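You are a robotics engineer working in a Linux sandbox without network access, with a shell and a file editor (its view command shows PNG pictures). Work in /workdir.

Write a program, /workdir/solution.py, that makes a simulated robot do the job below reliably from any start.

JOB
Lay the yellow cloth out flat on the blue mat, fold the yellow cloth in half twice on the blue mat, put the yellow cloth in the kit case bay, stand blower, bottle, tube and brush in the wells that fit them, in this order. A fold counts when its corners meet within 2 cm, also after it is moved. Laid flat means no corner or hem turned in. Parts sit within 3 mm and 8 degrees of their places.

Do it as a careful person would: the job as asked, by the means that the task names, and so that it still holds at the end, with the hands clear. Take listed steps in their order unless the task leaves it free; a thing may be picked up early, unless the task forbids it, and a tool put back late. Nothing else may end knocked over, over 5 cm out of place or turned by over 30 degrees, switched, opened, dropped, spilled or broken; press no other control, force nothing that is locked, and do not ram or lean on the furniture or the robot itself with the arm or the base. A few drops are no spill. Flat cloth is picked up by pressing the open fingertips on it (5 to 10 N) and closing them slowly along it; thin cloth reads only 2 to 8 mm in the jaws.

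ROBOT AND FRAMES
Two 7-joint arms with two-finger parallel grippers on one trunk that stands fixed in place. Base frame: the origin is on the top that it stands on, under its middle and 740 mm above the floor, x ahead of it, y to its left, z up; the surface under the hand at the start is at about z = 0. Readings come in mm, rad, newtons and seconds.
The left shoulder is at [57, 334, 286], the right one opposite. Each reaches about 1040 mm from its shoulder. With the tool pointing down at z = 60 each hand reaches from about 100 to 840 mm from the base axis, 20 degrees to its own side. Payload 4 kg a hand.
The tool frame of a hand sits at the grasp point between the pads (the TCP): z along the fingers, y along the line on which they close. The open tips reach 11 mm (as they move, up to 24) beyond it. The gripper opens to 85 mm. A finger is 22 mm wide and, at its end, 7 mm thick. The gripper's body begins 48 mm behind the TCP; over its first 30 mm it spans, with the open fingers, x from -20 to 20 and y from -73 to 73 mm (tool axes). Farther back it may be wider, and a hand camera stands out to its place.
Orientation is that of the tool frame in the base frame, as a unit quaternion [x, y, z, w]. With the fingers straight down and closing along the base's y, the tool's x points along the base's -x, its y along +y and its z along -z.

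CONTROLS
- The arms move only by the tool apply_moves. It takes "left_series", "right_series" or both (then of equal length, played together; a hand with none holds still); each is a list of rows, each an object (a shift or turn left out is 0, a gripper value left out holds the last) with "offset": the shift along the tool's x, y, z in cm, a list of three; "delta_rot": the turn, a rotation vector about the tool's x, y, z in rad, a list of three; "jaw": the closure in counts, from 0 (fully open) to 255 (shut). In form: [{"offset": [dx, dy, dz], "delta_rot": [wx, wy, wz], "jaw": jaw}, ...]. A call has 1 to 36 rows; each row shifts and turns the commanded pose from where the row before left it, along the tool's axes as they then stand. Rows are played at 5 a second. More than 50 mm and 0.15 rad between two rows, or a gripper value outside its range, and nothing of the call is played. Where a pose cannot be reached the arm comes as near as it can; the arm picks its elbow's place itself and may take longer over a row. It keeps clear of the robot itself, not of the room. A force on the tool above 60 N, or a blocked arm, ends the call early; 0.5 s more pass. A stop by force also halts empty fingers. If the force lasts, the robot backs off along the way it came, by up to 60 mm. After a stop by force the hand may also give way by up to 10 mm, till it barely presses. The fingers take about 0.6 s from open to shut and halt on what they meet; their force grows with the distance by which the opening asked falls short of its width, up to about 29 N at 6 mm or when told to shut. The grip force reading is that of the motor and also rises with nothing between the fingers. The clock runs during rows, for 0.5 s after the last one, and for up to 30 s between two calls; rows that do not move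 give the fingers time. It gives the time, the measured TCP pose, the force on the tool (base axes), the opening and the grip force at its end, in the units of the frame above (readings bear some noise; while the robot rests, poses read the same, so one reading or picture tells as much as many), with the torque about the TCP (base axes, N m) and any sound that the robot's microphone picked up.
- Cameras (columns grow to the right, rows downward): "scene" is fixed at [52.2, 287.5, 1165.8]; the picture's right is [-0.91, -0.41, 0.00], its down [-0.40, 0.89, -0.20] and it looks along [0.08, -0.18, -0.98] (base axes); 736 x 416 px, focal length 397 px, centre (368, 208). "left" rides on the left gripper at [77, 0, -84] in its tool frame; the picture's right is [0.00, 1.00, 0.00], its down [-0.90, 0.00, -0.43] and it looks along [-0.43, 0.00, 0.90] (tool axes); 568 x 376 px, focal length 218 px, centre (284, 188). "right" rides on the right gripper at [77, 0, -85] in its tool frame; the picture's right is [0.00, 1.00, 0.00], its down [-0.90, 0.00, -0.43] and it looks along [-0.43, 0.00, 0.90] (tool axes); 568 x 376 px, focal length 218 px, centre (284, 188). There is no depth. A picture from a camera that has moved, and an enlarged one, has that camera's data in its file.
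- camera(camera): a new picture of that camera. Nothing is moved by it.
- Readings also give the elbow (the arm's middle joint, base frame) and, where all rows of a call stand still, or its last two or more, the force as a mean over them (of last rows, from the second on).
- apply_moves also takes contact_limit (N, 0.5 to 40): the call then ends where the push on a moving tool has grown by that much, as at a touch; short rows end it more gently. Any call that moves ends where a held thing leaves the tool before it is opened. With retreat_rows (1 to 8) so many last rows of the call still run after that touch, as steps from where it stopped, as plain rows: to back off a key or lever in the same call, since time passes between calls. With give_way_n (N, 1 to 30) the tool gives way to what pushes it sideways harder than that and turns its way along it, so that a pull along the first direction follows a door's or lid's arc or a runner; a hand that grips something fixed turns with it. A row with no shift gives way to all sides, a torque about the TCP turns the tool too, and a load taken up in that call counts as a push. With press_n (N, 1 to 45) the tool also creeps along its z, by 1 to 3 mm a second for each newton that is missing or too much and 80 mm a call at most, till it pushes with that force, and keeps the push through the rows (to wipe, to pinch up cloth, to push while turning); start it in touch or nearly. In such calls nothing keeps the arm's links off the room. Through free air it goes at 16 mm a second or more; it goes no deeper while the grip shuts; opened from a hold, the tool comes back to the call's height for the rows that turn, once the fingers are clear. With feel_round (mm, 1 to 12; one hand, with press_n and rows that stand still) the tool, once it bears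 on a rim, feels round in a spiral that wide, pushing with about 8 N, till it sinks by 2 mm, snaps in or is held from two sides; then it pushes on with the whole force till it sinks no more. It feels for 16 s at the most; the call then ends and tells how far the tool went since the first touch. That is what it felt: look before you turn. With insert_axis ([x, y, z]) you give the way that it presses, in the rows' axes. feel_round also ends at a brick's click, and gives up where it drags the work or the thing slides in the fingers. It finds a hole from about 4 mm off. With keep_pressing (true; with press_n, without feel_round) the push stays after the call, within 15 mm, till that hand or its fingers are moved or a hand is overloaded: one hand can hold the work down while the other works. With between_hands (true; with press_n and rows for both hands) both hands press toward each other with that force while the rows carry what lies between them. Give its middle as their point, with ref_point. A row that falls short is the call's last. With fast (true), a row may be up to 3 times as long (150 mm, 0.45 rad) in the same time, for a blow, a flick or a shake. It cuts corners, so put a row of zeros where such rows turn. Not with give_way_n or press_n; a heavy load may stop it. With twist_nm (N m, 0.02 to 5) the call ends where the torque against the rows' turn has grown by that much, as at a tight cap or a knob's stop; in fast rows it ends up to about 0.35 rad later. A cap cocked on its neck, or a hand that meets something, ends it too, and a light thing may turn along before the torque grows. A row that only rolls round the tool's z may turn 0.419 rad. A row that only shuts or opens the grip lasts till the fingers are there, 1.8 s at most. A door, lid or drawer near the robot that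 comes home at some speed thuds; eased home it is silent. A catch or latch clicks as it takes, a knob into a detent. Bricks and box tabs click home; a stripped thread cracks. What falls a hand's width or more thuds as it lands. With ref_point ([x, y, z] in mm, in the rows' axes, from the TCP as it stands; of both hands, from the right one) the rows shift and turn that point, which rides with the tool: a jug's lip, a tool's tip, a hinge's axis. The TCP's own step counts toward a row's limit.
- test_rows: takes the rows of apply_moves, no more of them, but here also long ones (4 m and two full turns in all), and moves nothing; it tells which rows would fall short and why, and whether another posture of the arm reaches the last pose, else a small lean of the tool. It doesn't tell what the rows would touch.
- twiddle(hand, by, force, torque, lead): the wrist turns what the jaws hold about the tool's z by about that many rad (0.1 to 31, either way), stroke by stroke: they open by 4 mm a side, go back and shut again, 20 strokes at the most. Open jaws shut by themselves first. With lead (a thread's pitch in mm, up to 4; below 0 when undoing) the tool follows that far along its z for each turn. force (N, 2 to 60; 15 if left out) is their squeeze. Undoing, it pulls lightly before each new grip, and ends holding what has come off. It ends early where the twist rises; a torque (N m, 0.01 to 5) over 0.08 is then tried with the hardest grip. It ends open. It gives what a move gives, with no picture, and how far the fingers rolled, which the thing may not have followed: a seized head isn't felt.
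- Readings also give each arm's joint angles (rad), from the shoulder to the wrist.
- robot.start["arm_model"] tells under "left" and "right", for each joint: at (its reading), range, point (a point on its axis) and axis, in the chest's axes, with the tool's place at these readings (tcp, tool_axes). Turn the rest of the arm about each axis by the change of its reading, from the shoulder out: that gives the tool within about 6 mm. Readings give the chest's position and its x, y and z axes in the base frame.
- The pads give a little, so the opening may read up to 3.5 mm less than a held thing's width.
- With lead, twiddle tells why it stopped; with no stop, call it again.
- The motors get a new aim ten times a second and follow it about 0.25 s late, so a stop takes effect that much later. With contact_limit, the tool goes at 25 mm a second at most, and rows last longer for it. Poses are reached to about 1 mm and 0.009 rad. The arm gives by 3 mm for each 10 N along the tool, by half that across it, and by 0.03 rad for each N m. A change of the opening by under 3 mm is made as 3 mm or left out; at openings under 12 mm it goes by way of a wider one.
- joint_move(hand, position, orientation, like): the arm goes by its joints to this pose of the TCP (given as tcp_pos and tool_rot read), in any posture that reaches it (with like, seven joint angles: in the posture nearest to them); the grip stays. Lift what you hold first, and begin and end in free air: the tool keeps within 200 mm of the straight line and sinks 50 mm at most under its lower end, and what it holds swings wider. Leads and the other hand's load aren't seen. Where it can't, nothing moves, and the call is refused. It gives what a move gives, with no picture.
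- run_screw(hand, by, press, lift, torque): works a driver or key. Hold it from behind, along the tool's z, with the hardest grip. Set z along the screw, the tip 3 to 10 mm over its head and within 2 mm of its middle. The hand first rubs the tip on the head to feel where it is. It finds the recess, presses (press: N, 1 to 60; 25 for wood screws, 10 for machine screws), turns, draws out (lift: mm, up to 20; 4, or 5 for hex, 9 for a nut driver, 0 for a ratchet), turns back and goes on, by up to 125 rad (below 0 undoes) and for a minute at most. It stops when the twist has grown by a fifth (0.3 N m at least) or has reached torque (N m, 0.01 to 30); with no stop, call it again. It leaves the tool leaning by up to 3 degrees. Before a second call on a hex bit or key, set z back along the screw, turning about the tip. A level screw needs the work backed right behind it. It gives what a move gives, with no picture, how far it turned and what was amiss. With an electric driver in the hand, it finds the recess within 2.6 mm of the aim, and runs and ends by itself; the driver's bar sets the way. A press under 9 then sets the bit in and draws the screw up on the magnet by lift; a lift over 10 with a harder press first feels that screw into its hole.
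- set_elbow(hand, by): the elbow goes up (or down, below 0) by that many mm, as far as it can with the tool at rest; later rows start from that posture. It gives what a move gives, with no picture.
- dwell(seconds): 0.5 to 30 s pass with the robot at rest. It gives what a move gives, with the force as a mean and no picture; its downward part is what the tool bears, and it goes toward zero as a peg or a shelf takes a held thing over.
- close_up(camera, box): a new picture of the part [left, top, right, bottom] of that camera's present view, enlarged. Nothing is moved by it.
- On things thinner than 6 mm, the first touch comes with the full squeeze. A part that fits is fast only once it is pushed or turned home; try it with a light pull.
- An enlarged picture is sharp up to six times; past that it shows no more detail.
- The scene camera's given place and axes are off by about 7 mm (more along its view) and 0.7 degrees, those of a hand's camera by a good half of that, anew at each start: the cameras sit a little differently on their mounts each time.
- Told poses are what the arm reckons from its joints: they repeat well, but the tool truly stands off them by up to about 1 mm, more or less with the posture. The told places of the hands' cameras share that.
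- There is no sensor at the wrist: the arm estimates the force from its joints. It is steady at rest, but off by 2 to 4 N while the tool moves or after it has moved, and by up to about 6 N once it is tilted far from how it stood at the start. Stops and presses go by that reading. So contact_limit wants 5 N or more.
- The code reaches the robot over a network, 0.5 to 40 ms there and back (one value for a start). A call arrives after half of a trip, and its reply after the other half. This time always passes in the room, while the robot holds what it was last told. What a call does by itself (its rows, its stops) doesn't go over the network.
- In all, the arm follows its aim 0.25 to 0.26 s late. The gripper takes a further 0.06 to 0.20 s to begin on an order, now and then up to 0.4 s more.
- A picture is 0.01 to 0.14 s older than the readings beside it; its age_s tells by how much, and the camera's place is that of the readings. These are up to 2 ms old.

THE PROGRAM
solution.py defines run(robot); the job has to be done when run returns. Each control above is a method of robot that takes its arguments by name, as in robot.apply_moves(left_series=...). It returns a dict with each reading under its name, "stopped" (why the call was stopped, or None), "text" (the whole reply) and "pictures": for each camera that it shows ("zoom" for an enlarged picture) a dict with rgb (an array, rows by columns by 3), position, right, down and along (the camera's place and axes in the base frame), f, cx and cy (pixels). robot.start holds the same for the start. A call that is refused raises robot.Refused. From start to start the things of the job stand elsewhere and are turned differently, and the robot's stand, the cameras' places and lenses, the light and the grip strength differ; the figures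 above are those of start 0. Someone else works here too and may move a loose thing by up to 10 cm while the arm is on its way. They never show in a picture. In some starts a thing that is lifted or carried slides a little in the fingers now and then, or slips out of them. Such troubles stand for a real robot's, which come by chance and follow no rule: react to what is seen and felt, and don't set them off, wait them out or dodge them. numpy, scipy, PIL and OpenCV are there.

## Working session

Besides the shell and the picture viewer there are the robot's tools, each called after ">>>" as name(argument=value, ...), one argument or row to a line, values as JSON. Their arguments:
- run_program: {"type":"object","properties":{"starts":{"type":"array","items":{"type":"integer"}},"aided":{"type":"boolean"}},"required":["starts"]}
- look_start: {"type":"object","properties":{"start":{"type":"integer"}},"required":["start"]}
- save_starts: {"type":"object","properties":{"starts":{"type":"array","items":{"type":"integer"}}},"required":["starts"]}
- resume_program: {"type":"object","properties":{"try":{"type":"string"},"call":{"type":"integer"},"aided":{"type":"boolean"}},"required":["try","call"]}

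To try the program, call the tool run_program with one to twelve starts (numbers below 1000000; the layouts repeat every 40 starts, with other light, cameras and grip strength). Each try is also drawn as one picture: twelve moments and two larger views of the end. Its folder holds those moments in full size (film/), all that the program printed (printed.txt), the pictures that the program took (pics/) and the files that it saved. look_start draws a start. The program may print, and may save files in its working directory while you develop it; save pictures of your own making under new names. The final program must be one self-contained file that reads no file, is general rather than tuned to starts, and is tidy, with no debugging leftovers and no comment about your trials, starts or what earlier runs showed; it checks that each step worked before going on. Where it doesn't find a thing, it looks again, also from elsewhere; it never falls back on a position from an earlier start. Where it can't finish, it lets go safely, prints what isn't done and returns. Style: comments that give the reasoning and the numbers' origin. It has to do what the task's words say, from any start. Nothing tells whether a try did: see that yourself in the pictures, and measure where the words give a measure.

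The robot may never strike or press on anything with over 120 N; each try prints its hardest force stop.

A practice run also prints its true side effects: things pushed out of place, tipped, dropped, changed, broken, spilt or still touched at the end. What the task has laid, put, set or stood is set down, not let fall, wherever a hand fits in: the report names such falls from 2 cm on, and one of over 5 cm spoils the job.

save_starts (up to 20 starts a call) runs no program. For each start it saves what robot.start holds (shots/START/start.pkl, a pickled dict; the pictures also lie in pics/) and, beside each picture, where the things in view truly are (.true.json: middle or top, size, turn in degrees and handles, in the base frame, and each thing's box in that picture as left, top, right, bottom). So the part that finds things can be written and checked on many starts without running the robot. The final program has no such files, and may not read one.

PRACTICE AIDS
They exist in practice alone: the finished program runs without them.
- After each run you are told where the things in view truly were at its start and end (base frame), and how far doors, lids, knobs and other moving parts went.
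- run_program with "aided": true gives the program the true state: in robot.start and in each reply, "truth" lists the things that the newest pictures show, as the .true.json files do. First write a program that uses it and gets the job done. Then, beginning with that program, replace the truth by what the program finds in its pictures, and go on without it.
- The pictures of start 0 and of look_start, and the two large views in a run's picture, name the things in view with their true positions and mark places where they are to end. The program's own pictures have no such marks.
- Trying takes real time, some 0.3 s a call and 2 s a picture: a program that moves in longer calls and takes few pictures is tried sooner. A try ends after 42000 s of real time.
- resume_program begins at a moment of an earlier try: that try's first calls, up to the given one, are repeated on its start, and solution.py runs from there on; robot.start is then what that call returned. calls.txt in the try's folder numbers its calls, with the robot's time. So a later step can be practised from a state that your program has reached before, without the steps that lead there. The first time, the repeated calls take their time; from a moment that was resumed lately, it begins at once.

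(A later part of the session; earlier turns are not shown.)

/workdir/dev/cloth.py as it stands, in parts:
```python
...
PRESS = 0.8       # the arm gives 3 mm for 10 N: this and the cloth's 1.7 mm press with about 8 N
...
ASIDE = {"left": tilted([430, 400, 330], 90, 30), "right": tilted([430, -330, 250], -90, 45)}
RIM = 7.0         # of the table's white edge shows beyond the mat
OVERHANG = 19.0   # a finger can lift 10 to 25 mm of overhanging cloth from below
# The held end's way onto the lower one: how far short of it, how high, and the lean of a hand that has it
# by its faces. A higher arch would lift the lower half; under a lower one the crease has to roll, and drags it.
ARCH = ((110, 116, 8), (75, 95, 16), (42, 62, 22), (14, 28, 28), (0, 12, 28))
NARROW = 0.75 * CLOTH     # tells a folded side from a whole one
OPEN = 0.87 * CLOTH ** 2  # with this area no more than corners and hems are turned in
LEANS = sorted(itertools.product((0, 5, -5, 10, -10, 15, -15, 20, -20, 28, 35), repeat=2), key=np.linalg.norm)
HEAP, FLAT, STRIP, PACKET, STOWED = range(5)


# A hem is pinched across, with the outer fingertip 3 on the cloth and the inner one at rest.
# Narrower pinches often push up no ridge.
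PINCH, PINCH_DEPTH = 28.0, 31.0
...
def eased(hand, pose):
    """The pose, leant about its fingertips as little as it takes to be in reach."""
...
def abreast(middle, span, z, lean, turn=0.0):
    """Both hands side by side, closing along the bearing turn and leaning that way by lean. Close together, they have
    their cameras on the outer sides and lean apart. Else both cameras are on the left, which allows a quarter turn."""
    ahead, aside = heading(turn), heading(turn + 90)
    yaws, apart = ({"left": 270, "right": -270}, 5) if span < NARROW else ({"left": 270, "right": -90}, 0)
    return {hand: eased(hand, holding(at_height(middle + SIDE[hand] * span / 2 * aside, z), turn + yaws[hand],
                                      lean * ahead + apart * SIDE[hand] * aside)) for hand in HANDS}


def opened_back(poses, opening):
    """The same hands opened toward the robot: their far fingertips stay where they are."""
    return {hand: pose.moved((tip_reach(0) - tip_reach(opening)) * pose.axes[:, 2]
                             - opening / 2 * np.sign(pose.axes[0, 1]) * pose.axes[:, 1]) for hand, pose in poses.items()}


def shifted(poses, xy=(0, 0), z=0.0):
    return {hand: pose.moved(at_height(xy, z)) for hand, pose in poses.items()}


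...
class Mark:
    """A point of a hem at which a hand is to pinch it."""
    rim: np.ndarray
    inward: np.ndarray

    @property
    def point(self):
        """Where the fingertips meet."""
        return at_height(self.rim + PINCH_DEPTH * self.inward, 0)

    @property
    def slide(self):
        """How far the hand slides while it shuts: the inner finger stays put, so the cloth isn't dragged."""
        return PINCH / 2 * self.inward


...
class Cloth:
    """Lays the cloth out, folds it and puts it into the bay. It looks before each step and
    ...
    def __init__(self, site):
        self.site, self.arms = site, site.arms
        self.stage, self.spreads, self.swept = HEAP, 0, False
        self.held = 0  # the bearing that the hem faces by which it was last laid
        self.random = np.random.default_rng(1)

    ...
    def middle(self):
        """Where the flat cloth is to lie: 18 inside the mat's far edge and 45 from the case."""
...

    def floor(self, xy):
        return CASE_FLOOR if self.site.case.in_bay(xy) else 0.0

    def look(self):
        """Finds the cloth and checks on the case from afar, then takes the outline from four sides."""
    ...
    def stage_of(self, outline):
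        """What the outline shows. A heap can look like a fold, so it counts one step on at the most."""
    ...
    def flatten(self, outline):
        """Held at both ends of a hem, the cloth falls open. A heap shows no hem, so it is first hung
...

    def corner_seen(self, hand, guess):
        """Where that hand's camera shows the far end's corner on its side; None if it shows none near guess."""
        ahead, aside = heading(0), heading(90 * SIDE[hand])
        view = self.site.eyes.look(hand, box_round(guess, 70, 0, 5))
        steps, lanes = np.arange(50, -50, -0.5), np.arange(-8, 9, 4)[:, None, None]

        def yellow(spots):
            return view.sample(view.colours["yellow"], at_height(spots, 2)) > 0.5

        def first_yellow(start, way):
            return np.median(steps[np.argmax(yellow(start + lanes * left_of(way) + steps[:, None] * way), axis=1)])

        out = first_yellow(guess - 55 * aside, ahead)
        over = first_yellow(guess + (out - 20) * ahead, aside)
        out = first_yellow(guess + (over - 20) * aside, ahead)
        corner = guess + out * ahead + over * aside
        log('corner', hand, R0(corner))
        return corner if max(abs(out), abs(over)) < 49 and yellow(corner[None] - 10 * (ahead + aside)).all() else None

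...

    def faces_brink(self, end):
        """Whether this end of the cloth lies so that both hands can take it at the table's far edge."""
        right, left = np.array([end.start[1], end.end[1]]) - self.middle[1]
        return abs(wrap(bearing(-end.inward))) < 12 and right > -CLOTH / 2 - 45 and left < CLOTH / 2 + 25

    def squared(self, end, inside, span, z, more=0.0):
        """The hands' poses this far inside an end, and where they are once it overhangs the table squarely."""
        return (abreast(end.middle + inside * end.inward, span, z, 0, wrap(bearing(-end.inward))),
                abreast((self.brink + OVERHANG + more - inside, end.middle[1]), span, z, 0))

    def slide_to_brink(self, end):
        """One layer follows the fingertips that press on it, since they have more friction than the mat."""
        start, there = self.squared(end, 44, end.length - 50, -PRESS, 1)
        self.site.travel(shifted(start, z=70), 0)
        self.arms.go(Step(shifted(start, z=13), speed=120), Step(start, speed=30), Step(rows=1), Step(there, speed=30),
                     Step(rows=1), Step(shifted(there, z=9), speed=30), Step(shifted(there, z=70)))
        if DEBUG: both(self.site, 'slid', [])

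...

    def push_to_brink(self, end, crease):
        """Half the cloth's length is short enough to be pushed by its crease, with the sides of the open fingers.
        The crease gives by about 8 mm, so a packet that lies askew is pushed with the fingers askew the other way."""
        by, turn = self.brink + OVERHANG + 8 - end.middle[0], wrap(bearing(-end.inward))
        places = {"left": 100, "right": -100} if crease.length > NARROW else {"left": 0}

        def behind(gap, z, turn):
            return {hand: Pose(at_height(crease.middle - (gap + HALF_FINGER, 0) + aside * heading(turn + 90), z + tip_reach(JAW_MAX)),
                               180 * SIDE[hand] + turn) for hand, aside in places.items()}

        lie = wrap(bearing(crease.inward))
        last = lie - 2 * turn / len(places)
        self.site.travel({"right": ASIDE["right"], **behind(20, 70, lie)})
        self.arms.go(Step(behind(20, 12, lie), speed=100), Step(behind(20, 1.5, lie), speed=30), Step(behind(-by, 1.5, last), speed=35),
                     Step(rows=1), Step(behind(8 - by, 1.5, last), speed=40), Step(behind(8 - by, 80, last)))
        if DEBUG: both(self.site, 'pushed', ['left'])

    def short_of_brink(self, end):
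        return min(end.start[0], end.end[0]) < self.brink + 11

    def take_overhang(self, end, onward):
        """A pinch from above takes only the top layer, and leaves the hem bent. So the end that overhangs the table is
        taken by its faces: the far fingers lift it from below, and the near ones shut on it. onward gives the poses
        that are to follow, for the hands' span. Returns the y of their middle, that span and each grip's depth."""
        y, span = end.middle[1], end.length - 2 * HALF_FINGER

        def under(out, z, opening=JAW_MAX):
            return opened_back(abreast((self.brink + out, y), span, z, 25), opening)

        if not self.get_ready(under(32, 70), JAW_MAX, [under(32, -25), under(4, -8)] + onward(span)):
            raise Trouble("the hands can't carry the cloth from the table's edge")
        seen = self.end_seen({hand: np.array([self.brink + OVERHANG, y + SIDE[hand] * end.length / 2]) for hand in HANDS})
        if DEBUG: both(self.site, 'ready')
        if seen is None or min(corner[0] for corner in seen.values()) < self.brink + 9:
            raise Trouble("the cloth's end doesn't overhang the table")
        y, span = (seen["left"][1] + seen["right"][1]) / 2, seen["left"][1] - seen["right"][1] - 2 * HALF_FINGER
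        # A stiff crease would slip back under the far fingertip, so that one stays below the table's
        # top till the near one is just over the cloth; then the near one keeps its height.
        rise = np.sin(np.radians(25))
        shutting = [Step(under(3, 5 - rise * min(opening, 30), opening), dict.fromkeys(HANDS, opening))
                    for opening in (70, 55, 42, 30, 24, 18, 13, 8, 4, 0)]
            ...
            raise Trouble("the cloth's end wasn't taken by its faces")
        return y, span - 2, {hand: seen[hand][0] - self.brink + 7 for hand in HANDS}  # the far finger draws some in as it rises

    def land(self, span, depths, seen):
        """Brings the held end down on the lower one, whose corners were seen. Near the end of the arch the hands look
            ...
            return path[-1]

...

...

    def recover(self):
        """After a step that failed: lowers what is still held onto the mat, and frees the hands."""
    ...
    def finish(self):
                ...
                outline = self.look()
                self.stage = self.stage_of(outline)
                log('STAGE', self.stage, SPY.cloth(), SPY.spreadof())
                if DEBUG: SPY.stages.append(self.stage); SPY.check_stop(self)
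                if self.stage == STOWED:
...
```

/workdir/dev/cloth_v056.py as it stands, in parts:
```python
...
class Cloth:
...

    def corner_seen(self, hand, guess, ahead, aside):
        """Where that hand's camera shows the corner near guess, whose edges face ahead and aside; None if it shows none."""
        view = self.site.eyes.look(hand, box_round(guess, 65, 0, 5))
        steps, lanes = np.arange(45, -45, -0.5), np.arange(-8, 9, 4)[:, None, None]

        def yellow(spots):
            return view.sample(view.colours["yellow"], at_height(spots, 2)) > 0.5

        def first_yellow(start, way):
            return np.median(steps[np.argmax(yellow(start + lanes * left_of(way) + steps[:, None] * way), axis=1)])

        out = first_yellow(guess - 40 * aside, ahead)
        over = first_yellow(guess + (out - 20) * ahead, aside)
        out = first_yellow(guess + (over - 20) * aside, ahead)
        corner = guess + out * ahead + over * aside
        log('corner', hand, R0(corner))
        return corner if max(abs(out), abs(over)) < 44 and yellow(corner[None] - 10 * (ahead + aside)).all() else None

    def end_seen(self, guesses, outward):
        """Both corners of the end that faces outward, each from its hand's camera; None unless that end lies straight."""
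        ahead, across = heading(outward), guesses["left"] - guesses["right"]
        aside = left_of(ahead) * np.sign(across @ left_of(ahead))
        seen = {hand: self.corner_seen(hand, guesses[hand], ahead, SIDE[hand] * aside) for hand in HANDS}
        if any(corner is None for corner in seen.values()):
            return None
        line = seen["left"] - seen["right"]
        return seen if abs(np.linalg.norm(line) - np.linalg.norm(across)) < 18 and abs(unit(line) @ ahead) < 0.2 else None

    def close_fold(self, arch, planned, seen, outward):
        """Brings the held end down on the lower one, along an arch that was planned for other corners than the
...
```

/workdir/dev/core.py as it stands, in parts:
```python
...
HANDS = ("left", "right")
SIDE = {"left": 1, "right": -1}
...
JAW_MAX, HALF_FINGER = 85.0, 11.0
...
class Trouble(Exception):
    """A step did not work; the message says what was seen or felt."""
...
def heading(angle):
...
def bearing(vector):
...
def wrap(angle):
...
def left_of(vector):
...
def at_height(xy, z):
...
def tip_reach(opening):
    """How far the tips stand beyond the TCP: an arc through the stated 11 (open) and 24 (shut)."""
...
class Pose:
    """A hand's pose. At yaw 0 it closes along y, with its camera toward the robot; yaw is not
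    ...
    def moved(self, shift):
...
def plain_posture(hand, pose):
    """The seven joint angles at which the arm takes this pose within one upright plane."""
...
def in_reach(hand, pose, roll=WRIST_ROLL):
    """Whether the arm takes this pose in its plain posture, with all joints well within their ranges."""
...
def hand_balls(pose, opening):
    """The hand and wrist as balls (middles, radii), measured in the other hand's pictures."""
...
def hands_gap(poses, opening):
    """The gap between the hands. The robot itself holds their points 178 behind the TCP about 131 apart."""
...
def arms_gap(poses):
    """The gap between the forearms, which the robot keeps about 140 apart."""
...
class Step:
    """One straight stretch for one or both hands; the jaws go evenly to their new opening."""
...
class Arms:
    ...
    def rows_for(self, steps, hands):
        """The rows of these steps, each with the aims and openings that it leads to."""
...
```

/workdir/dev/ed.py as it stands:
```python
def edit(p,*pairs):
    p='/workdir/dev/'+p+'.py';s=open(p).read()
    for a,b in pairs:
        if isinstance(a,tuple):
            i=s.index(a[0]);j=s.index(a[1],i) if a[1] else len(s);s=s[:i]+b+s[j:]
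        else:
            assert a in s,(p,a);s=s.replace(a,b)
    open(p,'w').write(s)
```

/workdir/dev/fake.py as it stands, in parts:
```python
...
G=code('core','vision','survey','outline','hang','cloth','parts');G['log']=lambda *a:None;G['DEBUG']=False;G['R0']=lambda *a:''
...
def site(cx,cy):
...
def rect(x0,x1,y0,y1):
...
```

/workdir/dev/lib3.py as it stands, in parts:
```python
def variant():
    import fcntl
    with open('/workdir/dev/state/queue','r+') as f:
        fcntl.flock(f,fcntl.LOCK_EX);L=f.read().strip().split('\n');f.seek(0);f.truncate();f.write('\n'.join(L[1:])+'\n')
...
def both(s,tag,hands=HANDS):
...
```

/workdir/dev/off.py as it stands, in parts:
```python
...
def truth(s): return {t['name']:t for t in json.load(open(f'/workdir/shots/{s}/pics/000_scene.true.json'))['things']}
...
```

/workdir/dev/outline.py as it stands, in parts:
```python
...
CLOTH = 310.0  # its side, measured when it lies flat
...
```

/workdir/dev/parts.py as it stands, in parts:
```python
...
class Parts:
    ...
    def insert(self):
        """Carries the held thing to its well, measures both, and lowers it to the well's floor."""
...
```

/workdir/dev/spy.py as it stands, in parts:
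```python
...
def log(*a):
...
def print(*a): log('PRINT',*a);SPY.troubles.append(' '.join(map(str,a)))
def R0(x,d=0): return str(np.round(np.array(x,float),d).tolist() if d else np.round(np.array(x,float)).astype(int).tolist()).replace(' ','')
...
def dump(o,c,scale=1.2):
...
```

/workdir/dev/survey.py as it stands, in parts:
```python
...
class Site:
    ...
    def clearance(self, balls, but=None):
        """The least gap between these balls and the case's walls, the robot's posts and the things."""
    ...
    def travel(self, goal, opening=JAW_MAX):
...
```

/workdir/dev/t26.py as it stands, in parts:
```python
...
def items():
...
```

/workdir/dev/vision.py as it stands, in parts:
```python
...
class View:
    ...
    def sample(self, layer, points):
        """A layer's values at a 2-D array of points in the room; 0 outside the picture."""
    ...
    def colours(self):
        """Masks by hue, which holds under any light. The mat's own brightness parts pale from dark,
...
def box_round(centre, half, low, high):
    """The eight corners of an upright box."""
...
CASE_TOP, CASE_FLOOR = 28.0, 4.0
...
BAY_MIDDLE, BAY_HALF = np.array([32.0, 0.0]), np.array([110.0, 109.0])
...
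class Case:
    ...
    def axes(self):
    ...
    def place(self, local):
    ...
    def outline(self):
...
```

```bash
cd /workdir; for s in 13 14 15 16 17 18 19 20 21 22 23 24; do echo == $s; ./fl 056_start$s 150 | grep -E "STAGE [1-4]|STAGE 0|landed|half|shut|dragged|sides" | grep -v "STAGE 1" | head -13 | sed 's/^#[0-9]* [0-9]*s //' | cut -c1-120; done 2>&1 | head -110
```

```text
== 13
half [[520,73,1],[224,64,1],[206,-102,114],[505,-101,120]] t125 o0.63  [215,-102,117] [2.0, 2.0]
sides [[146,135],[315,308]] 13.8 1 0.464 -6
STAGE 0 [[520,85,1],[225,117,1],[210,64,2],[506,88,14]] t21 o0.46 MISS1 55
half [[211,-101,121],[507,-90,110],[528,105,10],[220,111,1]] t129 o0.68  [217,-101,117] [2.0, 2.3]
sides [[148,159],[317,311]] 6.4 0 0.505 18
STAGE 2 [[227,105,5],[527,134,5],[531,136,6],[221,100,1]] t15 o0.5 MISS1 9
dragged [[247,85,5],[536,136,7],[539,141,10],[242,80,1]] t15 o0.48 MISS1 8 [478,112,69] [37.6, 36.8]
shut [[262,78,5],[549,136,21],[549,139,19],[256,72,1]] t32 o0.46 MISS1 9 [541,129,5] [2.3, 2.3]
half [[490,35,5],[281,72,136],[281,75,135],[488,28,12]] t150 o0.34 MISS1 10 [281,65,119] [2.3, 2.3]
half [[477,34,5],[266,72,136],[266,75,135],[475,27,12]] t150 o0.34 MISS1 10 [266,65,119] [2.3, 2.3]
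half [[462,33,5],[251,72,136],[251,75,135],[460,27,12]] t150 o0.34 MISS1 9 [251,64,119] [2.3, 2.3]
T: the strips lower half didnt come to lie straight
sides [[163,77],[138,219]] 15.4 3 0.204 -98
== 14
half [[497,-31,1],[192,-3,14],[207,181,105],[505,192,118]] t129 o0.7  [503,192,117] [1.9, 1.9]
sides [[154,156],[308,317]] 5.1 0 0.507 -34
STAGE 2 [[499,-25,1],[187,-35,8],[187,-34,8],[490,-5,2]] t14 o0.5 MISS1 22
dragged [[557,-24,-22],[253,-26,8],[255,-25,8],[554,-19,4]] t12 o0.49 MISS1 27 [478,118,68] [36.9, 36.9]
shut [[545,-24,9],[265,-25,8],[266,-24,8],[557,-18,36]] t37 o0.47 MISS1 30 [542,120,5] [3.0, 2.7]
half [[282,-76,124],[487,-78,3],[486,-82,1],[281,-69,153]] t154 o0.34 MISS1 30 [281,65,120] [3.0, 2.7]
landed [[471,-80,16],[488,-79,3],[487,-82,1],[485,-73,42]] t43 o0.24 MISS1 30 MISS2 42 [470,62,12] [2.7, 2.7]
sides [[159,153],[161,154]] 7.6 0 0.257 -27
STAGE 3 [[478,-82,2],[488,-79,2],[487,-83,1],[501,-78,10]] t19 o0.26 MISS1 17 MISS2 25
shut [[542,-79,10],[551,-77,14],[549,-81,12],[559,-73,37]] t39 o0.24 MISS1 28 MISS2 32 [542,67,5] [3.0, 9.5]
sides [[159,151],[163,149]] 6.9 0 0.253 -63
STAGE 4 [[444,284,13],[450,287,12],[459,292,6],[468,290,19]] t23 o0.25 MISS1 16 MISS2 25
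== 15
half [[212,-140,102],[496,-141,105],[510,64,1],[203,47,5]] t125 o0.68  [220,-152,116] [1.6, 1.6]
sides [[150,157],[313,309]] 7.9 0 0.498 -10
STAGE 2 [[214,50,5],[502,50,2],[514,69,1],[207,58,3]] t16 o0.48 MISS1 22
dragged [[223,54,5],[504,58,5],[518,67,1],[215,57,1]] t17 o0.48 MISS1 17 [439,48,69] [36.8, 36.5]
sides [[151,155],[300,305]] 7.8 0 0.484 -13
STAGE 2 [[223,54,5],[504,58,5],[518,67,1],[215,57,1]] t17 o0.48 MISS1 17
dragged [[265,65,6],[546,59,7],[555,68,-2],[256,67,2]] t16 o0.48 MISS1 16 [479,53,70] [36.5, 37.6]
shut [[274,72,8],[555,48,34],[553,62,26],[261,69,3]] t34 o0.48 MISS1 16 [543,58,5] [2.4, 1.9]
half [[491,80,1],[282,55,150],[282,70,144],[502,69,3]] t150 o0.36 MISS1 16 [282,65,119] [1.9, 1.9]
landed [[503,78,1],[496,61,40],[494,76,33],[514,67,5]] t40 o0.25 MISS1 17 MISS2 43 [482,71,12] [1.9, 1.9]
sides [[154,154],[160,153]] 5.1 0 0.252 7
STAGE 3 [[513,79,1],[524,70,10],[520,80,6],[525,69,5]] t19 o0.26 MISS1 16 MISS2 17
shut [[550,64,19],[557,55,39],[554,65,30],[555,51,33]] t49 o0.22 MISS1 20 MISS2 23 [542,57,7] [3.2, 3.2]
== 16
half [[204,180,111],[200,-17,4],[501,-27,1],[500,182,106]] t130 o0.69  [502,192,115] [1.6, 2.0]
sides [[149,149],[309,317]] 3.3 0 0.489 -26
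STAGE 2 [[198,-33,4],[199,-35,3],[504,-26,2],[498,-13,2]] t15 o0.48 MISS1 14
dragged [[259,-37,3],[252,-33,3],[552,-29,-1],[544,-22,3]] t14 o0.49 MISS1 11 [480,110,70] [36.9, 36.9]
shut [[267,-32,3],[260,-28,3],[552,-24,24],[556,-14,34]] t34 o0.47 MISS1 15 [542,116,5] [8.0, 2.0]
half [[483,-94,3],[496,-77,3],[283,-74,140],[282,-64,150]] t150 o0.36 MISS1 21 [283,65,121] [8.0, 2.0]
half [[473,-94,3],[486,-76,3],[268,-73,140],[267,-63,150]] t151 o0.37 MISS1 22 [268,64,121] [8.0, 2.0]
half [[458,-93,3],[471,-76,3],[253,-74,140],[253,-63,150]] t150 o0.36 MISS1 21 [253,64,121] [8.0, 2.0]
T: the strips lower half didnt come to lie straight
sides [[112,87],[277,194]] 16.8 3 0.227 -52
STAGE 0 [[367,38,1],[388,26,1],[311,-45,3],[295,-50,6]] t38 o0.25 MISS1 24 MISS2 120
== 17
half [[513,191,116],[510,16,1],[200,14,1],[212,181,112]] t127 o0.65  [505,191,117] [1.9, 1.6]
sides [[139,142],[312,317]] 3.7 0 0.464 -17
STAGE 0 [[514,-6,5],[509,14,1],[200,11,1],[212,-3,6]] t14 o0.46 MISS1 21
half [[512,-92,110],[525,98,3],[218,120,2],[222,-90,101]] t128 o0.69  [212,-103,117] [1.9, 1.6]
sides [[155,151],[317,314]] 8.7 0 0.506 -5
STAGE 2 [[524,98,5],[527,108,3],[215,141,1],[233,123,2]] t15 o0.5 MISS1 25
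dragged [[560,108,-14],[555,111,-21],[259,128,2],[284,116,2]] t13 o0.48 MISS1 28 [478,96,69] [37.3, 36.7]
shut [[549,108,15],[542,110,-5],[271,127,2],[295,115,2]] t30 o0.46 MISS1 27 [541,102,5] [7.3, 8.1]
half [[284,73,133],[339,-88,31],[523,-17,2],[456,89,11]] t145 o0.42  [281,66,121] [7.3, 4.1]
half [[268,73,133],[325,-88,32],[511,-18,2],[445,88,11]] t145 o0.42  [266,66,121] [7.3, 4.1]
half [[254,72,133],[310,-88,32],[495,-19,2],[430,87,11]] t145 o0.42  [251,66,121] [7.3, 4.1]
T: the strips lower half didnt come to lie straight
sides [[85,174],[251,258]] 50.5 3 0.261 -73
== 18
half [[166,-29,7],[166,186,105],[467,188,106],[474,-16,5]] t124 o0.72  [163,193,116] [1.9, 1.6]
sides [[153,155],[313,317]] 3.9 0 0.509 0
STAGE 2 [[164,-31,5],[176,-24,2],[478,-15,4],[476,-31,1]] t14 o0.5 MISS1 16
dragged [[207,-38,5],[218,-31,2],[505,-16,2],[503,-27,1]] t16 o0.48 MISS1 13 [428,113,70] [37.5, 37.2]
shut [[209,-38,6],[220,-31,2],[505,-15,33],[503,-26,25]] t33 o0.48 MISS1 14 [493,117,6] [2.5, 2.8]
half [[448,-83,5],[438,-85,11],[231,-66,150],[232,-77,143]] t150 o0.36 MISS1 13 [232,65,121] [2.5, 2.5]
landed [[460,-79,1],[452,-85,1],[447,-72,39],[444,-83,31]] t39 o0.25 MISS1 14 MISS2 41 [430,56,12] [2.5, 2.5]
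sides [[158,155],[156,157]] 5.2 0 0.256 -19
STAGE 3 [[462,-79,1],[452,-85,1],[465,-75,13],[461,-84,8]] t17 o0.26 MISS1 12 MISS2 20
shut [[503,-90,30],[499,-94,21],[507,-87,42],[503,-93,32]] t43 o0.23 MISS1 12 MISS2 24 [492,50,6] [2.8, 3.1]
sides [[153,159],[161,155]] 5.0 0 0.259 -71
STAGE 4 [[409,287,5],[399,281,5],[412,289,13],[408,284,6]] t19 o0.25 MISS1 12 MISS2 17
== 19
half [[211,-26,3],[207,191,115],[484,185,97],[500,-6,13]] t127 o0.7  [501,191,116] [1.7, 2.1]
sides [[154,152],[304,313]] 10.6 0 0.492 -13
STAGE 2 [[212,-33,1],[212,-12,4],[505,2,2],[501,-11,9]] t17 o0.49 MISS1 21
dragged [[271,-54,1],[271,-35,4],[556,-2,-11],[553,-11,-2]] t15 o0.48 MISS1 19 [477,113,69] [37.2, 36.8]
shut [[279,-50,1],[281,-31,5],[564,-2,40],[547,-19,19]] t40 o0.47 MISS1 32 [539,118,5] [2.1, 2.7]
half [[482,-82,5],[469,-85,11],[287,-51,162],[281,-69,136]] t162 o0.33 MISS1 32 [280,65,119] [2.1, 2.7]
landed [[494,-78,2],[479,-86,8],[489,-60,44],[470,-77,25]] t44 o0.24 MISS1 32 MISS2 46 [458,57,12] [2.1, 2.7]
sides [[152,153],[158,157]] 10.7 0 0.25 -31
STAGE 3 [[494,-79,3],[480,-85,10],[499,-65,7],[483,-76,16]] t23 o0.25 MISS1 21 MISS2 28
shut [[552,-84,25],[547,-94,14],[547,-69,20],[549,-81,21]] t37 o0.23 MISS1 16 MISS2 26 [540,51,7] [4.0, 4.4]
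sides [[148,159],[160,160]] 8.3 0 0.258 -67
STAGE 4 [[461,286,9],[451,277,11],[455,298,6],[448,288,18]] t30 o0.25 MISS1 17 MISS2 22
== 20
half [[208,-29,2],[231,179,102],[495,180,102],[514,-13,10]] t127 o0.71  [503,192,117] [1.7, 1.7]
sides [[155,145],[311,317]] 5.0 0 0.493 -12
STAGE 2 [[206,-34,1],[224,-23,2],[511,7,4],[517,-15,9]] t18 o0.49 MISS1 23
dragged [[253,-26,1],[270,-15,2],[549,-2,6],[553,-17,7]] t15 o0.48 MISS1 20 [478,112,69] [37.0, 37.0]
shut [[258,-19,1],[276,-8,2],[551,-21,25],[551,-16,25]] t34 o0.47 MISS1 21 [541,115,6] [2.3, 2.0]
half [[506,-53,5],[499,-52,1],[282,-73,142],[282,-68,143]] t151 o0.35 MISS1 8 [280,60,120] [2.3, 2.0]
landed [[504,-58,1],[496,-57,1],[493,-51,31],[493,-46,32]] t40 o0.24 MISS1 8 MISS2 35 [487,83,13] [2.3, 2.0]
sides [[157,154],[155,157]] 5.0 1 0.255 -10
STAGE 3 [[502,-58,1],[495,-58,1],[505,-53,14],[509,-50,7]] t16 o0.26 MISS1 9 MISS2 17
shut [[554,-39,31],[550,-41,21],[558,-36,45],[559,-29,43]] t45 o0.22 MISS1 11 MISS2 27 [541,103,5] [3.6, 4.0]
sides [[157,158],[161,156]] 6.9 0 0.262 -56
STAGE 4 [[463,285,5],[462,287,5],[472,293,16],[474,296,10]] t18 o0.25 MISS1 7 MISS2 16
== 21
sides [[306,309],[305,319]] 8.0 0 1.002 -20
half [[508,-123,1],[197,-117,5],[208,92,122],[501,78,111]] t128 o0.69  [502,92,116] [1.7, 2.0]
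sides [[157,152],[313,317]] 6.1 0 0.509 -23
```

```bash
cd /workdir/dev; cp cloth.py cloth_v057.py; cat > /tmp/p1.py <<'EOF'
import sys;sys.path.insert(0,'/workdir/dev')
from ed import edit
edit('cloth',
(('OVERHANG = 19.0','NARROW = 0.75'),'''# The held end's way onto the lower one: how far short of it, how high, and the lean of a hand that has it
# by its faces. A higher arch would lift the lower half; under a lower one the crease has to roll, and drags it.
ARCHES = (((110, 118, 8), (62, 100, 18), (30, 62, 24), (10, 28, 28), (0, 12, 28)),
          ((95, 125, 10), (45, 100, 20), (15, 62, 26), (2, 30, 28), (0, 12, 28)),
          ((80, 122, 12), (32, 90, 22), (0, 52, 28), (0, 30, 28), (0, 12, 28)))
'''),
('HEAP, FLAT, STRIP, PACKET, STOWED = range(5)\n','''HEAP, FLAT, STRIP, PACKET, STOWED = range(5)
# How far an end is to overhang the table. A finger needs 6 mm to lift it from below, also of a layer
# that ends short; a lone hem droops beyond 15, and layers stiffen each other.
OVERHANG = {FLAT: 13.0, STRIP: 16.0, PACKET: 19.0}
'''),
(('def opened_back','def shifted'),'''def opened_back(poses, opening, outward=0.0):
    """The same hands, opened so that their outward fingertips stay where they are."""
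    return {hand: pose.moved((tip_reach(0) - tip_reach(opening)) * pose.axes[:, 2]
                             - opening / 2 * np.sign(pose.axes[:2, 1] @ heading(outward)) * pose.axes[:, 1])
            for hand, pose in poses.items()}


'''),
("self.stage, self.spreads, self.swept = HEAP, 0, False","self.stage, self.tries, self.spreads, self.swept = HEAP, 0, 0, False"),
('''    def floor(self, xy):''','''    @property
    def overhang(self):
        return OVERHANG[self.stage]

    def floor(self, xy):'''),
(('    def corner_seen','    def faces_brink'),'''    def corner_seen(self, hand, guess, ahead, aside):
        """Where that hand's camera shows the corner between the sides that face ahead and aside; None unless near guess."""
        view = self.site.eyes.look(hand, box_round(guess, 70, 0, 5))
        steps, lanes = np.arange(50, -50, -0.5), np.arange(-8, 9, 4)[:, None, None]

        def yellow(spots):
            return view.sample(view.colours["yellow"], at_height(spots, 2)) > 0.5

        def first_yellow(start, way):
            return np.median(steps[np.argmax(yellow(start + lanes * left_of(way) + steps[:, None] * way), axis=1)])

        out = first_yellow(guess - 55 * aside, ahead)
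        over = first_yellow(guess + (out - 20) * ahead, aside)
        out = first_yellow(guess + (over - 20) * aside, ahead)
        corner = guess + out * ahead + over * aside
        log('corner', hand, R0(corner))
        if DEBUG: keep_view(view, guess, ahead, aside)
        return corner if max(abs(out), abs(over)) < 49 and yellow(corner[None] - 10 * (ahead + aside)).all() else None

    def end_seen(self, guesses, outward=0.0):
        """Both corners of the end that faces outward; None unless it lies straight and has its whole width."""
        ahead, aside = heading(outward), heading(90 - outward)
        seen = {hand: self.corner_seen(hand, guesses[hand], ahead, SIDE[hand] * aside) for hand in HANDS}
        if any(corner is None for corner in seen.values()):
            return None
        line = seen["left"] - seen["right"]
        return seen if abs((line - guesses["left"] + guesses["right"]) @ aside) < 18 and abs(line @ ahead) < 27 else None

'''),
('self.brink + OVERHANG + more - inside','self.brink + self.overhang - inside'),
('def squared(self, end, inside, span, z, more=0.0):','def squared(self, end, inside, span, z):'),
('self.squared(end, 44, end.length - 50, -PRESS, 1)','self.squared(end, PINCH_DEPTH, end.length - 26, -PRESS)'),
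(('    def push_to_brink','    def take_overhang'),'''    def push_to_brink(self, end, crease):
        """A packet is short enough to be pushed by its crease, with the sides of the open fingers. The crease
        gives by about 8 mm, so a packet that lies askew is pushed with the fingers askew the other way."""
        by, lie = self.brink + self.overhang + 8 - end.middle[0], wrap(bearing(crease.inward))
        last = lie - 2 * wrap(bearing(-end.inward))

        def behind(gap, z, turn):
            return {"left": Pose(at_height(crease.middle - (gap + HALF_FINGER, 0), z + tip_reach(JAW_MAX)), 180 + turn)}

        self.site.travel({"right": ASIDE["right"], **behind(20, 70, lie)})
        self.arms.go(Step(behind(20, 12, lie), speed=100), Step(behind(20, 1.5, lie), speed=30), Step(behind(-by, 1.5, last), speed=35),
                     Step(rows=1), Step(behind(8 - by, 1.5, last), speed=40), Step(behind(8 - by, 80, last)))
        if DEBUG: both(self.site, 'pushed', ['left'])

    def short_of_brink(self, end):
        return min(end.start[0], end.end[0]) < self.brink + self.overhang / 2

'''),
('np.array([self.brink + OVERHANG, y +','np.array([self.brink + self.overhang, y +'),
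('for corner in seen.values()) < self.brink + 9:','for corner in seen.values()) < self.brink + self.overhang / 3:'),
('''        return y, span - 2, {hand: seen[hand][0] - self.brink + 7 for hand in HANDS}  # the far finger draws some in as it rises
''','''        return y, span - 2, {hand: max(seen[hand][0] - self.brink, self.overhang - 3) + 6 for hand in HANDS}  # the far finger draws some in as it rises
'''),
(('    def land(','    def recover'),'''    def land(self, span, depths, seen, outward):
        """Brings the held end down on the lower one, whose corners were seen. The arch may drag those along, so the
        hands look again before they come down. The outer fingers then lie between the halves, and are drawn out level."""
        ahead, aside = heading(outward), heading(90 - outward)
        ARCH = ARCHES[VAR()]

        def follow(stations, speed):
            across = (seen["left"] + seen["right"]) / 2 @ aside * aside
            path = [{hand: abreast(across + (seen[hand] @ ahead - depths[hand] - short) * ahead, span, z, lean * ahead, -outward)[hand]
                     for hand in HANDS} for short, z, lean in stations]
            self.arms.go(*(Step(poses, speed=speed) for poses in path), Step(rows=2))
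            return path[-1]

        log('arch', VAR(), R0(list(depths.values())))
        follow(ARCH[:3], 80)
        for _ in range(3):
            if DEBUG: both(self.site, 'close', [])
            before, seen = seen, self.end_seen(seen, outward) or seen
            if max((seen[hand] - before[hand]) @ ahead for hand in HANDS) < 3:
                break
            follow(ARCH[2:3], 40)
        poses = opened_back(follow(ARCH[3:], 50), 18, outward)
        if DEBUG: both(self.site, 'landed', []); self.end_seen(seen, outward)
        out = (max(depths.values()) + 3) * ahead
        self.arms.go(Step(poses, dict.fromkeys(HANDS, 18), rows=3), Step(rows=1), Step(shifted(poses, out), speed=35),
                     Step(shifted(poses, out + 20 * ahead, 30), speed=60), Step(shifted(poses, out + 20 * ahead, 70)))
        if DEBUG: both(self.site, 'released')

    def fold(self, outline):
        """Hangs the cloth from its far end, trails half of it down, and brings the held end back onto the lower one.
        The flat cloth is turned on the way, so that an end of the strip faces the table's edge; its lower hem is brushed
        along the mat. The strip is stiffer: it is drawn in over the edge like a tablecloth, which keeps its end straight."""
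        end, hang = outline.side(0), CLOTH - self.overhang - 6
        if self.stage == FLAT:  # further to the left than this the forearms would meet
            outward, home = 90.0, np.array([self.middle[0], 26.0])
            stations = ((-70, hang + 25), (-70, hang), (-30, hang - 14), (50, 0.72 * hang), (TRAIL, 120))
        else:
            outward, home = 0.0, np.array([self.site.far - 16, 0.0])
            stations = ((-78, hang + 25), (-78, 170), (-13, 140), (TRAIL, 120))
        ahead, aside = heading(outward), heading(90 - outward)

        def turning(span):
            first, last = np.array([self.brink - 10, end.middle[1]]), home - stations[0][0] * ahead
            return [abreast(first + share * (last - first), span, hang + 25, 0, -share * outward) for share in np.linspace(0, 1, 7)]

        def trailing(span):
            return [abreast(home - gone * ahead, span, z, 0, -outward) for gone, z in stations]

        if self.short_of_brink(end):
            (self.slide_to_brink if self.stage == FLAT else self.drag_to_brink)(end)
        y, span, depths = self.take_overhang(end, lambda span: turning(span) + trailing(span))
        self.arms.go(Step(abreast((self.brink - 5, y), span, 60, (20, 0)), speed=80),
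                     Step(abreast((self.brink - 10, y), span, 200, (5, 0)), speed=130), *(Step(poses, speed=130) for poses in turning(span)))
        planned = {hand: home + SIDE[hand] * (span / 2 + HALF_FINGER + 1) * aside for hand in HANDS}
        for _ in range(3):
            first, *others = trailing(span)
            self.arms.go(Step(first, speed=130), Step(rows=5))
            if DEBUG: both(self.site, 'hung', [])
            self.arms.go(*(Step(poses, speed=100) for poses in others), Step(rows=3))
            if DEBUG: both(self.site, 'half')
            seen = self.end_seen(planned, outward)
            more = seen and max((corner - home) @ ahead for corner in seen.values())
            if seen and more > 8 and self.stage == STRIP:
                self.arms.go(Step(shifted(self.arms.aim, -more * ahead), speed=60), Step(rows=2))
                seen = self.end_seen(planned, outward)
            if seen and min((corner - home) @ ahead for corner in seen.values()) > -28:  # else the hem is tucked in
                return self.land(span, depths, seen, outward)
        raise Trouble("the lower half didn't come to lie straight")

    def stow(self, outline):
        """Takes the packet by its free ends, which keeps the corners together, and trails it into the bay, crease
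        first. That comes 17 from the bay's near wall, which leaves the fingers room at the far one."""
        end, turn = outline.side(0), self.site.case.turn
        ahead, grip = heading(turn), self.site.case.place(BAY_MIDDLE + (17 - BAY_HALF[0] + CLOTH / 2 - self.overhang, 0))

        def laying(span):
            return [abreast((self.brink - 70, end.middle[1]), span, 195, 0), abreast(grip - 140 * ahead, span, 195, 0, turn)] + [
                abreast(grip - back * ahead, span, CASE_FLOOR + z, lean * ahead, turn)
                for back, z, lean in ((140, 151, 0), (95, 111, 4), (30, 38, 12), (0, 9, 15))]

        if self.short_of_brink(end):
            self.push_to_brink(end, outline.side(180))
        y, span, _ = self.take_overhang(end, laying)
        path = laying(span)
        self.arms.go(Step(abreast((self.brink - 5, y), span, 50, (20, 0)), speed=70), Step(abreast((self.brink - 30, y), span, 130, (8, 0)), speed=100),
                     *(Step(poses, speed=120) for poses in path[:2]), Step(rows=4),
                     *(Step(poses, speed=speed) for poses, speed in zip(path[2:], (80, 90, 90, 50))), Step(rows=2))
        if DEBUG: both(self.site, 'laid', [])
        poses = shifted(path[-1], 9 * ahead, tip_reach(18) - tip_reach(0))
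        self.arms.go(Step(poses, dict.fromkeys(HANDS, 18), rows=3), Step(rows=1), Step(shifted(poses, 12 * ahead, 6), speed=30),
                     Step({hand: eased(hand, pose) for hand, pose in shifted(poses, 22 * ahead, 70).items()}, speed=60))

    def advance(self, outline):
        """The next step for a cloth in this stage. If it lies wrong for that, or the step keeps failing, it is laid out anew."""
        end = outline.side(0)
        if self.stage == HEAP or self.tries > 3 or not self.faces_brink(end) or (end.length > NARROW) != (self.stage == FLAT):
            self.stage = HEAP
            self.flatten(outline)
        elif self.stage == PACKET:
            self.stow(outline)
        else:
            self.fold(outline)

'''),
('''                self.stage = self.stage_of(outline)
''','''                stage = self.stage_of(outline)
                self.stage, self.tries = stage, self.tries + 1 if stage == self.stage else 1
'''),
('''closing along the bearing turn and leaning that way by lean. Close''','''closing along the bearing turn. Close'''),
('''    ahead, aside = heading(turn), heading(turn + 90)
    yaws, apart''','''    aside = heading(turn + 90)
    yaws, apart'''),
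('lean * ahead + apart * SIDE[hand] * aside','lean + apart * SIDE[hand] * aside'),
('span, z, 25), opening)','span, z, (25, 0)), opening)'),
('NARROW = 0.75 * CLOTH ','TRAIL = 228.0             # how far the lower end trails behind hands that are 120 high\nNARROW = 0.75 * CLOTH '),
)
s=open('/workdir/dev/lib3.py').read()
if 'def VAR' not in s:
    open('/workdir/dev/lib3.py','a').write('''
def VAR(): return int(SPY.start['pictures']['scene']['position'].sum()*10)%3
def keep_view(v,*a):
    pickle.dump(((v.camera,dict(v.picture),SITE.eyes.mounts[v.camera]),a,SPY.truth.get('yellow cloth')),open(f'c{SPY.n:03d}.pkl','wb'))
''')
EOF
python3 /tmp/p1.py; cat fake.py; cat > t24.py <<'EOF'
from fake import *
class O:
    def __init__(s,*a): s.R=rect(*a)
    def side(s,b): return s.R[int(b)%360]
class A(Arms):
    def __init__(s): s.aim={h:Pose([400,200*SIDE[h],380],90*SIDE[h]) for h in HANDS};s.jaw=dict.fromkeys(HANDS,85.);s.t=0;s.bad=0;s.gap=s.ag=99;s.ez=0
    def move(s,*steps,**o):
        hands=[h for h in HANDS if any(h in {**(q.poses or {}),**(q.jaws or {})} for q in steps)];assert hands
        rows=s.rows_for(steps,hands);s.t+=.2*len(rows)+.5
        for r,aim,jaw in rows:
            b=[h for h in hands if not in_reach(h,aim[h],170)]
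            if b and not s.bad: print('   BAD',b,aim[b[0]].pos.round(),round(aim[b[0]].yaw),aim[b[0]].lean.round(),plain_posture(b[0],aim[b[0]]).round())
            if arms_gap(aim)<s.ag: s.at=aim['right'].pos.round()
            s.bad+=len(b);s.ag=min(s.ag,arms_gap(aim));s.gap=min(s.gap,hands_gap(aim,max(jaw.values())),*(SITE.clearance(hand_balls(aim[h],jaw[h])) for h in hands))
        _,s.aim,s.jaw=rows[-1]
    def pose(s,h): return s.aim[h]
    def width(s,h): return 2.
    def winding(s,h): return 0
    def can_follow(s,w): return True
E0=G['eased']
def ez(h,p):
    q=E0(h,p);SITE.arms.ez=max(SITE.arms.ez,np.linalg.norm(q.lean-p.lean));return q
G['eased']=ez;G['VAR']=lambda:2
for cx,cy in((345,260),(345,360),(295,260),(295,360)):
    SITE=s=site(cx,cy);s.arms=A();s.eyes=types.SimpleNamespace(look=lambda *a:None);c=Cloth(s);m=c.middle
    c.corner_seen=lambda h,g,*a:g+.5
    def go(n,stage,*r):
        c.stage=stage;c.advance(O(*r));a=s.arms
        print(' ',n,round(a.t),'bad',a.bad,'gap',round(a.gap),round(a.ag),a.at,'ez',round(a.ez),end=' |');a.t=a.bad=a.ez=0;a.gap=a.ag=99;a.aim={h:Pose([400,200*SIDE[h],380],70*SIDE[h]) for h in HANDS}
    go('F1',FLAT,m[0]-155,m[0]+155,m[1]-155,m[1]+155)
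    go('T2',STRIP,m[0]-155,m[0]+155,-129,26)
    go('stow',PACKET,s.far-171,s.far-16,-77,77);print()
EOF
cd ..; ./mk core vision survey outline hang cloth parts spy lib3 fold; cd dev; python3 t24.py
```

```text
from off import *
G=code('core','vision','survey','outline','hang','cloth','parts');G['log']=lambda *a:None;G['DEBUG']=False;G['R0']=lambda *a:''
globals().update({k:v for k,v in G.items() if not k.startswith('__')})
import types,time
def site(cx,cy):
    s=Site.__new__(Site);s.case=Case(np.array([cx,cy],float),0);s.far=cx+186;s.right=cy-732;s.things={};s.stood=[]
    s.arms=types.SimpleNamespace(aim={h:Pose([400,200*SIDE[h],380],90*SIDE[h]) for h in HANDS});return s
def show(w): return None if w is None else (round(w.cost),w.ends['left'],[(round(p.yaw),round(float(p.lean@heading(p.yaw)))) for q in(w.poses[0],w.poses[-1]) for p in q.values()])
def rect(x0,x1,y0,y1):
    P=np.array([[x1,y0],[x1,y1],[x0,y1],[x0,y0]],float)
    return {b:Edge(P[i],P[(i+1)%4]) for i,b in enumerate((0,90,180,270))}
if __name__=='__main__':
  for cx,cy in((345,360),(295,360),(345,260),(295,260)):
    c=Cloth(site(cx,cy));m=c.middle;print('==',cx,cy,m)
    R=rect(m[0]-155,m[0]+155,m[1]-155,m[1]+155)
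    for b,out in((0,0),(180,180),(90,0),(90,180),(270,0),(270,180)):
        t=time.time();end=m+155*heading(out);run=min(end[0]-29-NEAR,370) if out==0 else 335
        print('spread',b,out,show(c.trailing_way(R[b],281,end,out,run)),round(time.time()-t,1))
    def fold(R,o,layers):
        start,end=pinch_points(R[o],29),pinch_points(R[(o+180)%360],29,4+3*layers)[::-1]
        t=time.time();print('fold',o,show(c.pair_way([start+s*(end-start)+90*np.sin(np.pi*s)*UP for s in np.linspace(0,1,11)])),round(time.time()-t,1))
    fold(R,180,1)
    R=rect(m[0],m[0]+155,m[1]-155,m[1]+155);fold(R,90,2);fold(R,270,2)
    for y in(m[1]-150,m[1]):
        R=rect(m[0],m[0]+150,y,y+155);print('stow',show(c.trailing_way(R[0],133,c.site.case.place(BAY_MIDDLE+[75,0]),0,135)))
  F1 42 bad 0 gap 39 -4 [215.  96. 340.] ez 0 |  T2 46 bad 0 gap 25 43 [ 433. -116.  190.] ez 4 |  stow 35 bad 0 gap 13 47 [541. -67.  73.] ez 0 |
  F1 42 bad 0 gap 41 -4 [215.  96. 340.] ez 0 |  T2 46 bad 0 gap 25 43 [ 433. -116.  190.] ez 4 |   BAD ['right'] [445. 290.  42.] -270 [ 10. -11.] [  52.   74.    0.   28.  -16.   76. -138.]
  stow 36 bad 1 gap 13 32 [280. 293. 219.] ez 8 |
  F1 42 bad 0 gap 39 9 [165.  96. 340.] ez 8 |  T2 46 bad 0 gap 25 43 [ 383. -116.  190.] ez 0 |  stow 35 bad 0 gap 13 47 [491. -67.  73.] ez 0 |
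  F1 42 bad 0 gap 40 9 [165.  96. 340.] ez 8 |  T2 46 bad 0 gap 25 43 [ 383. -116.  190.] ez 0 |  stow 36 bad 0 gap 13 25 [230. 293. 219.] ez 4 |
```

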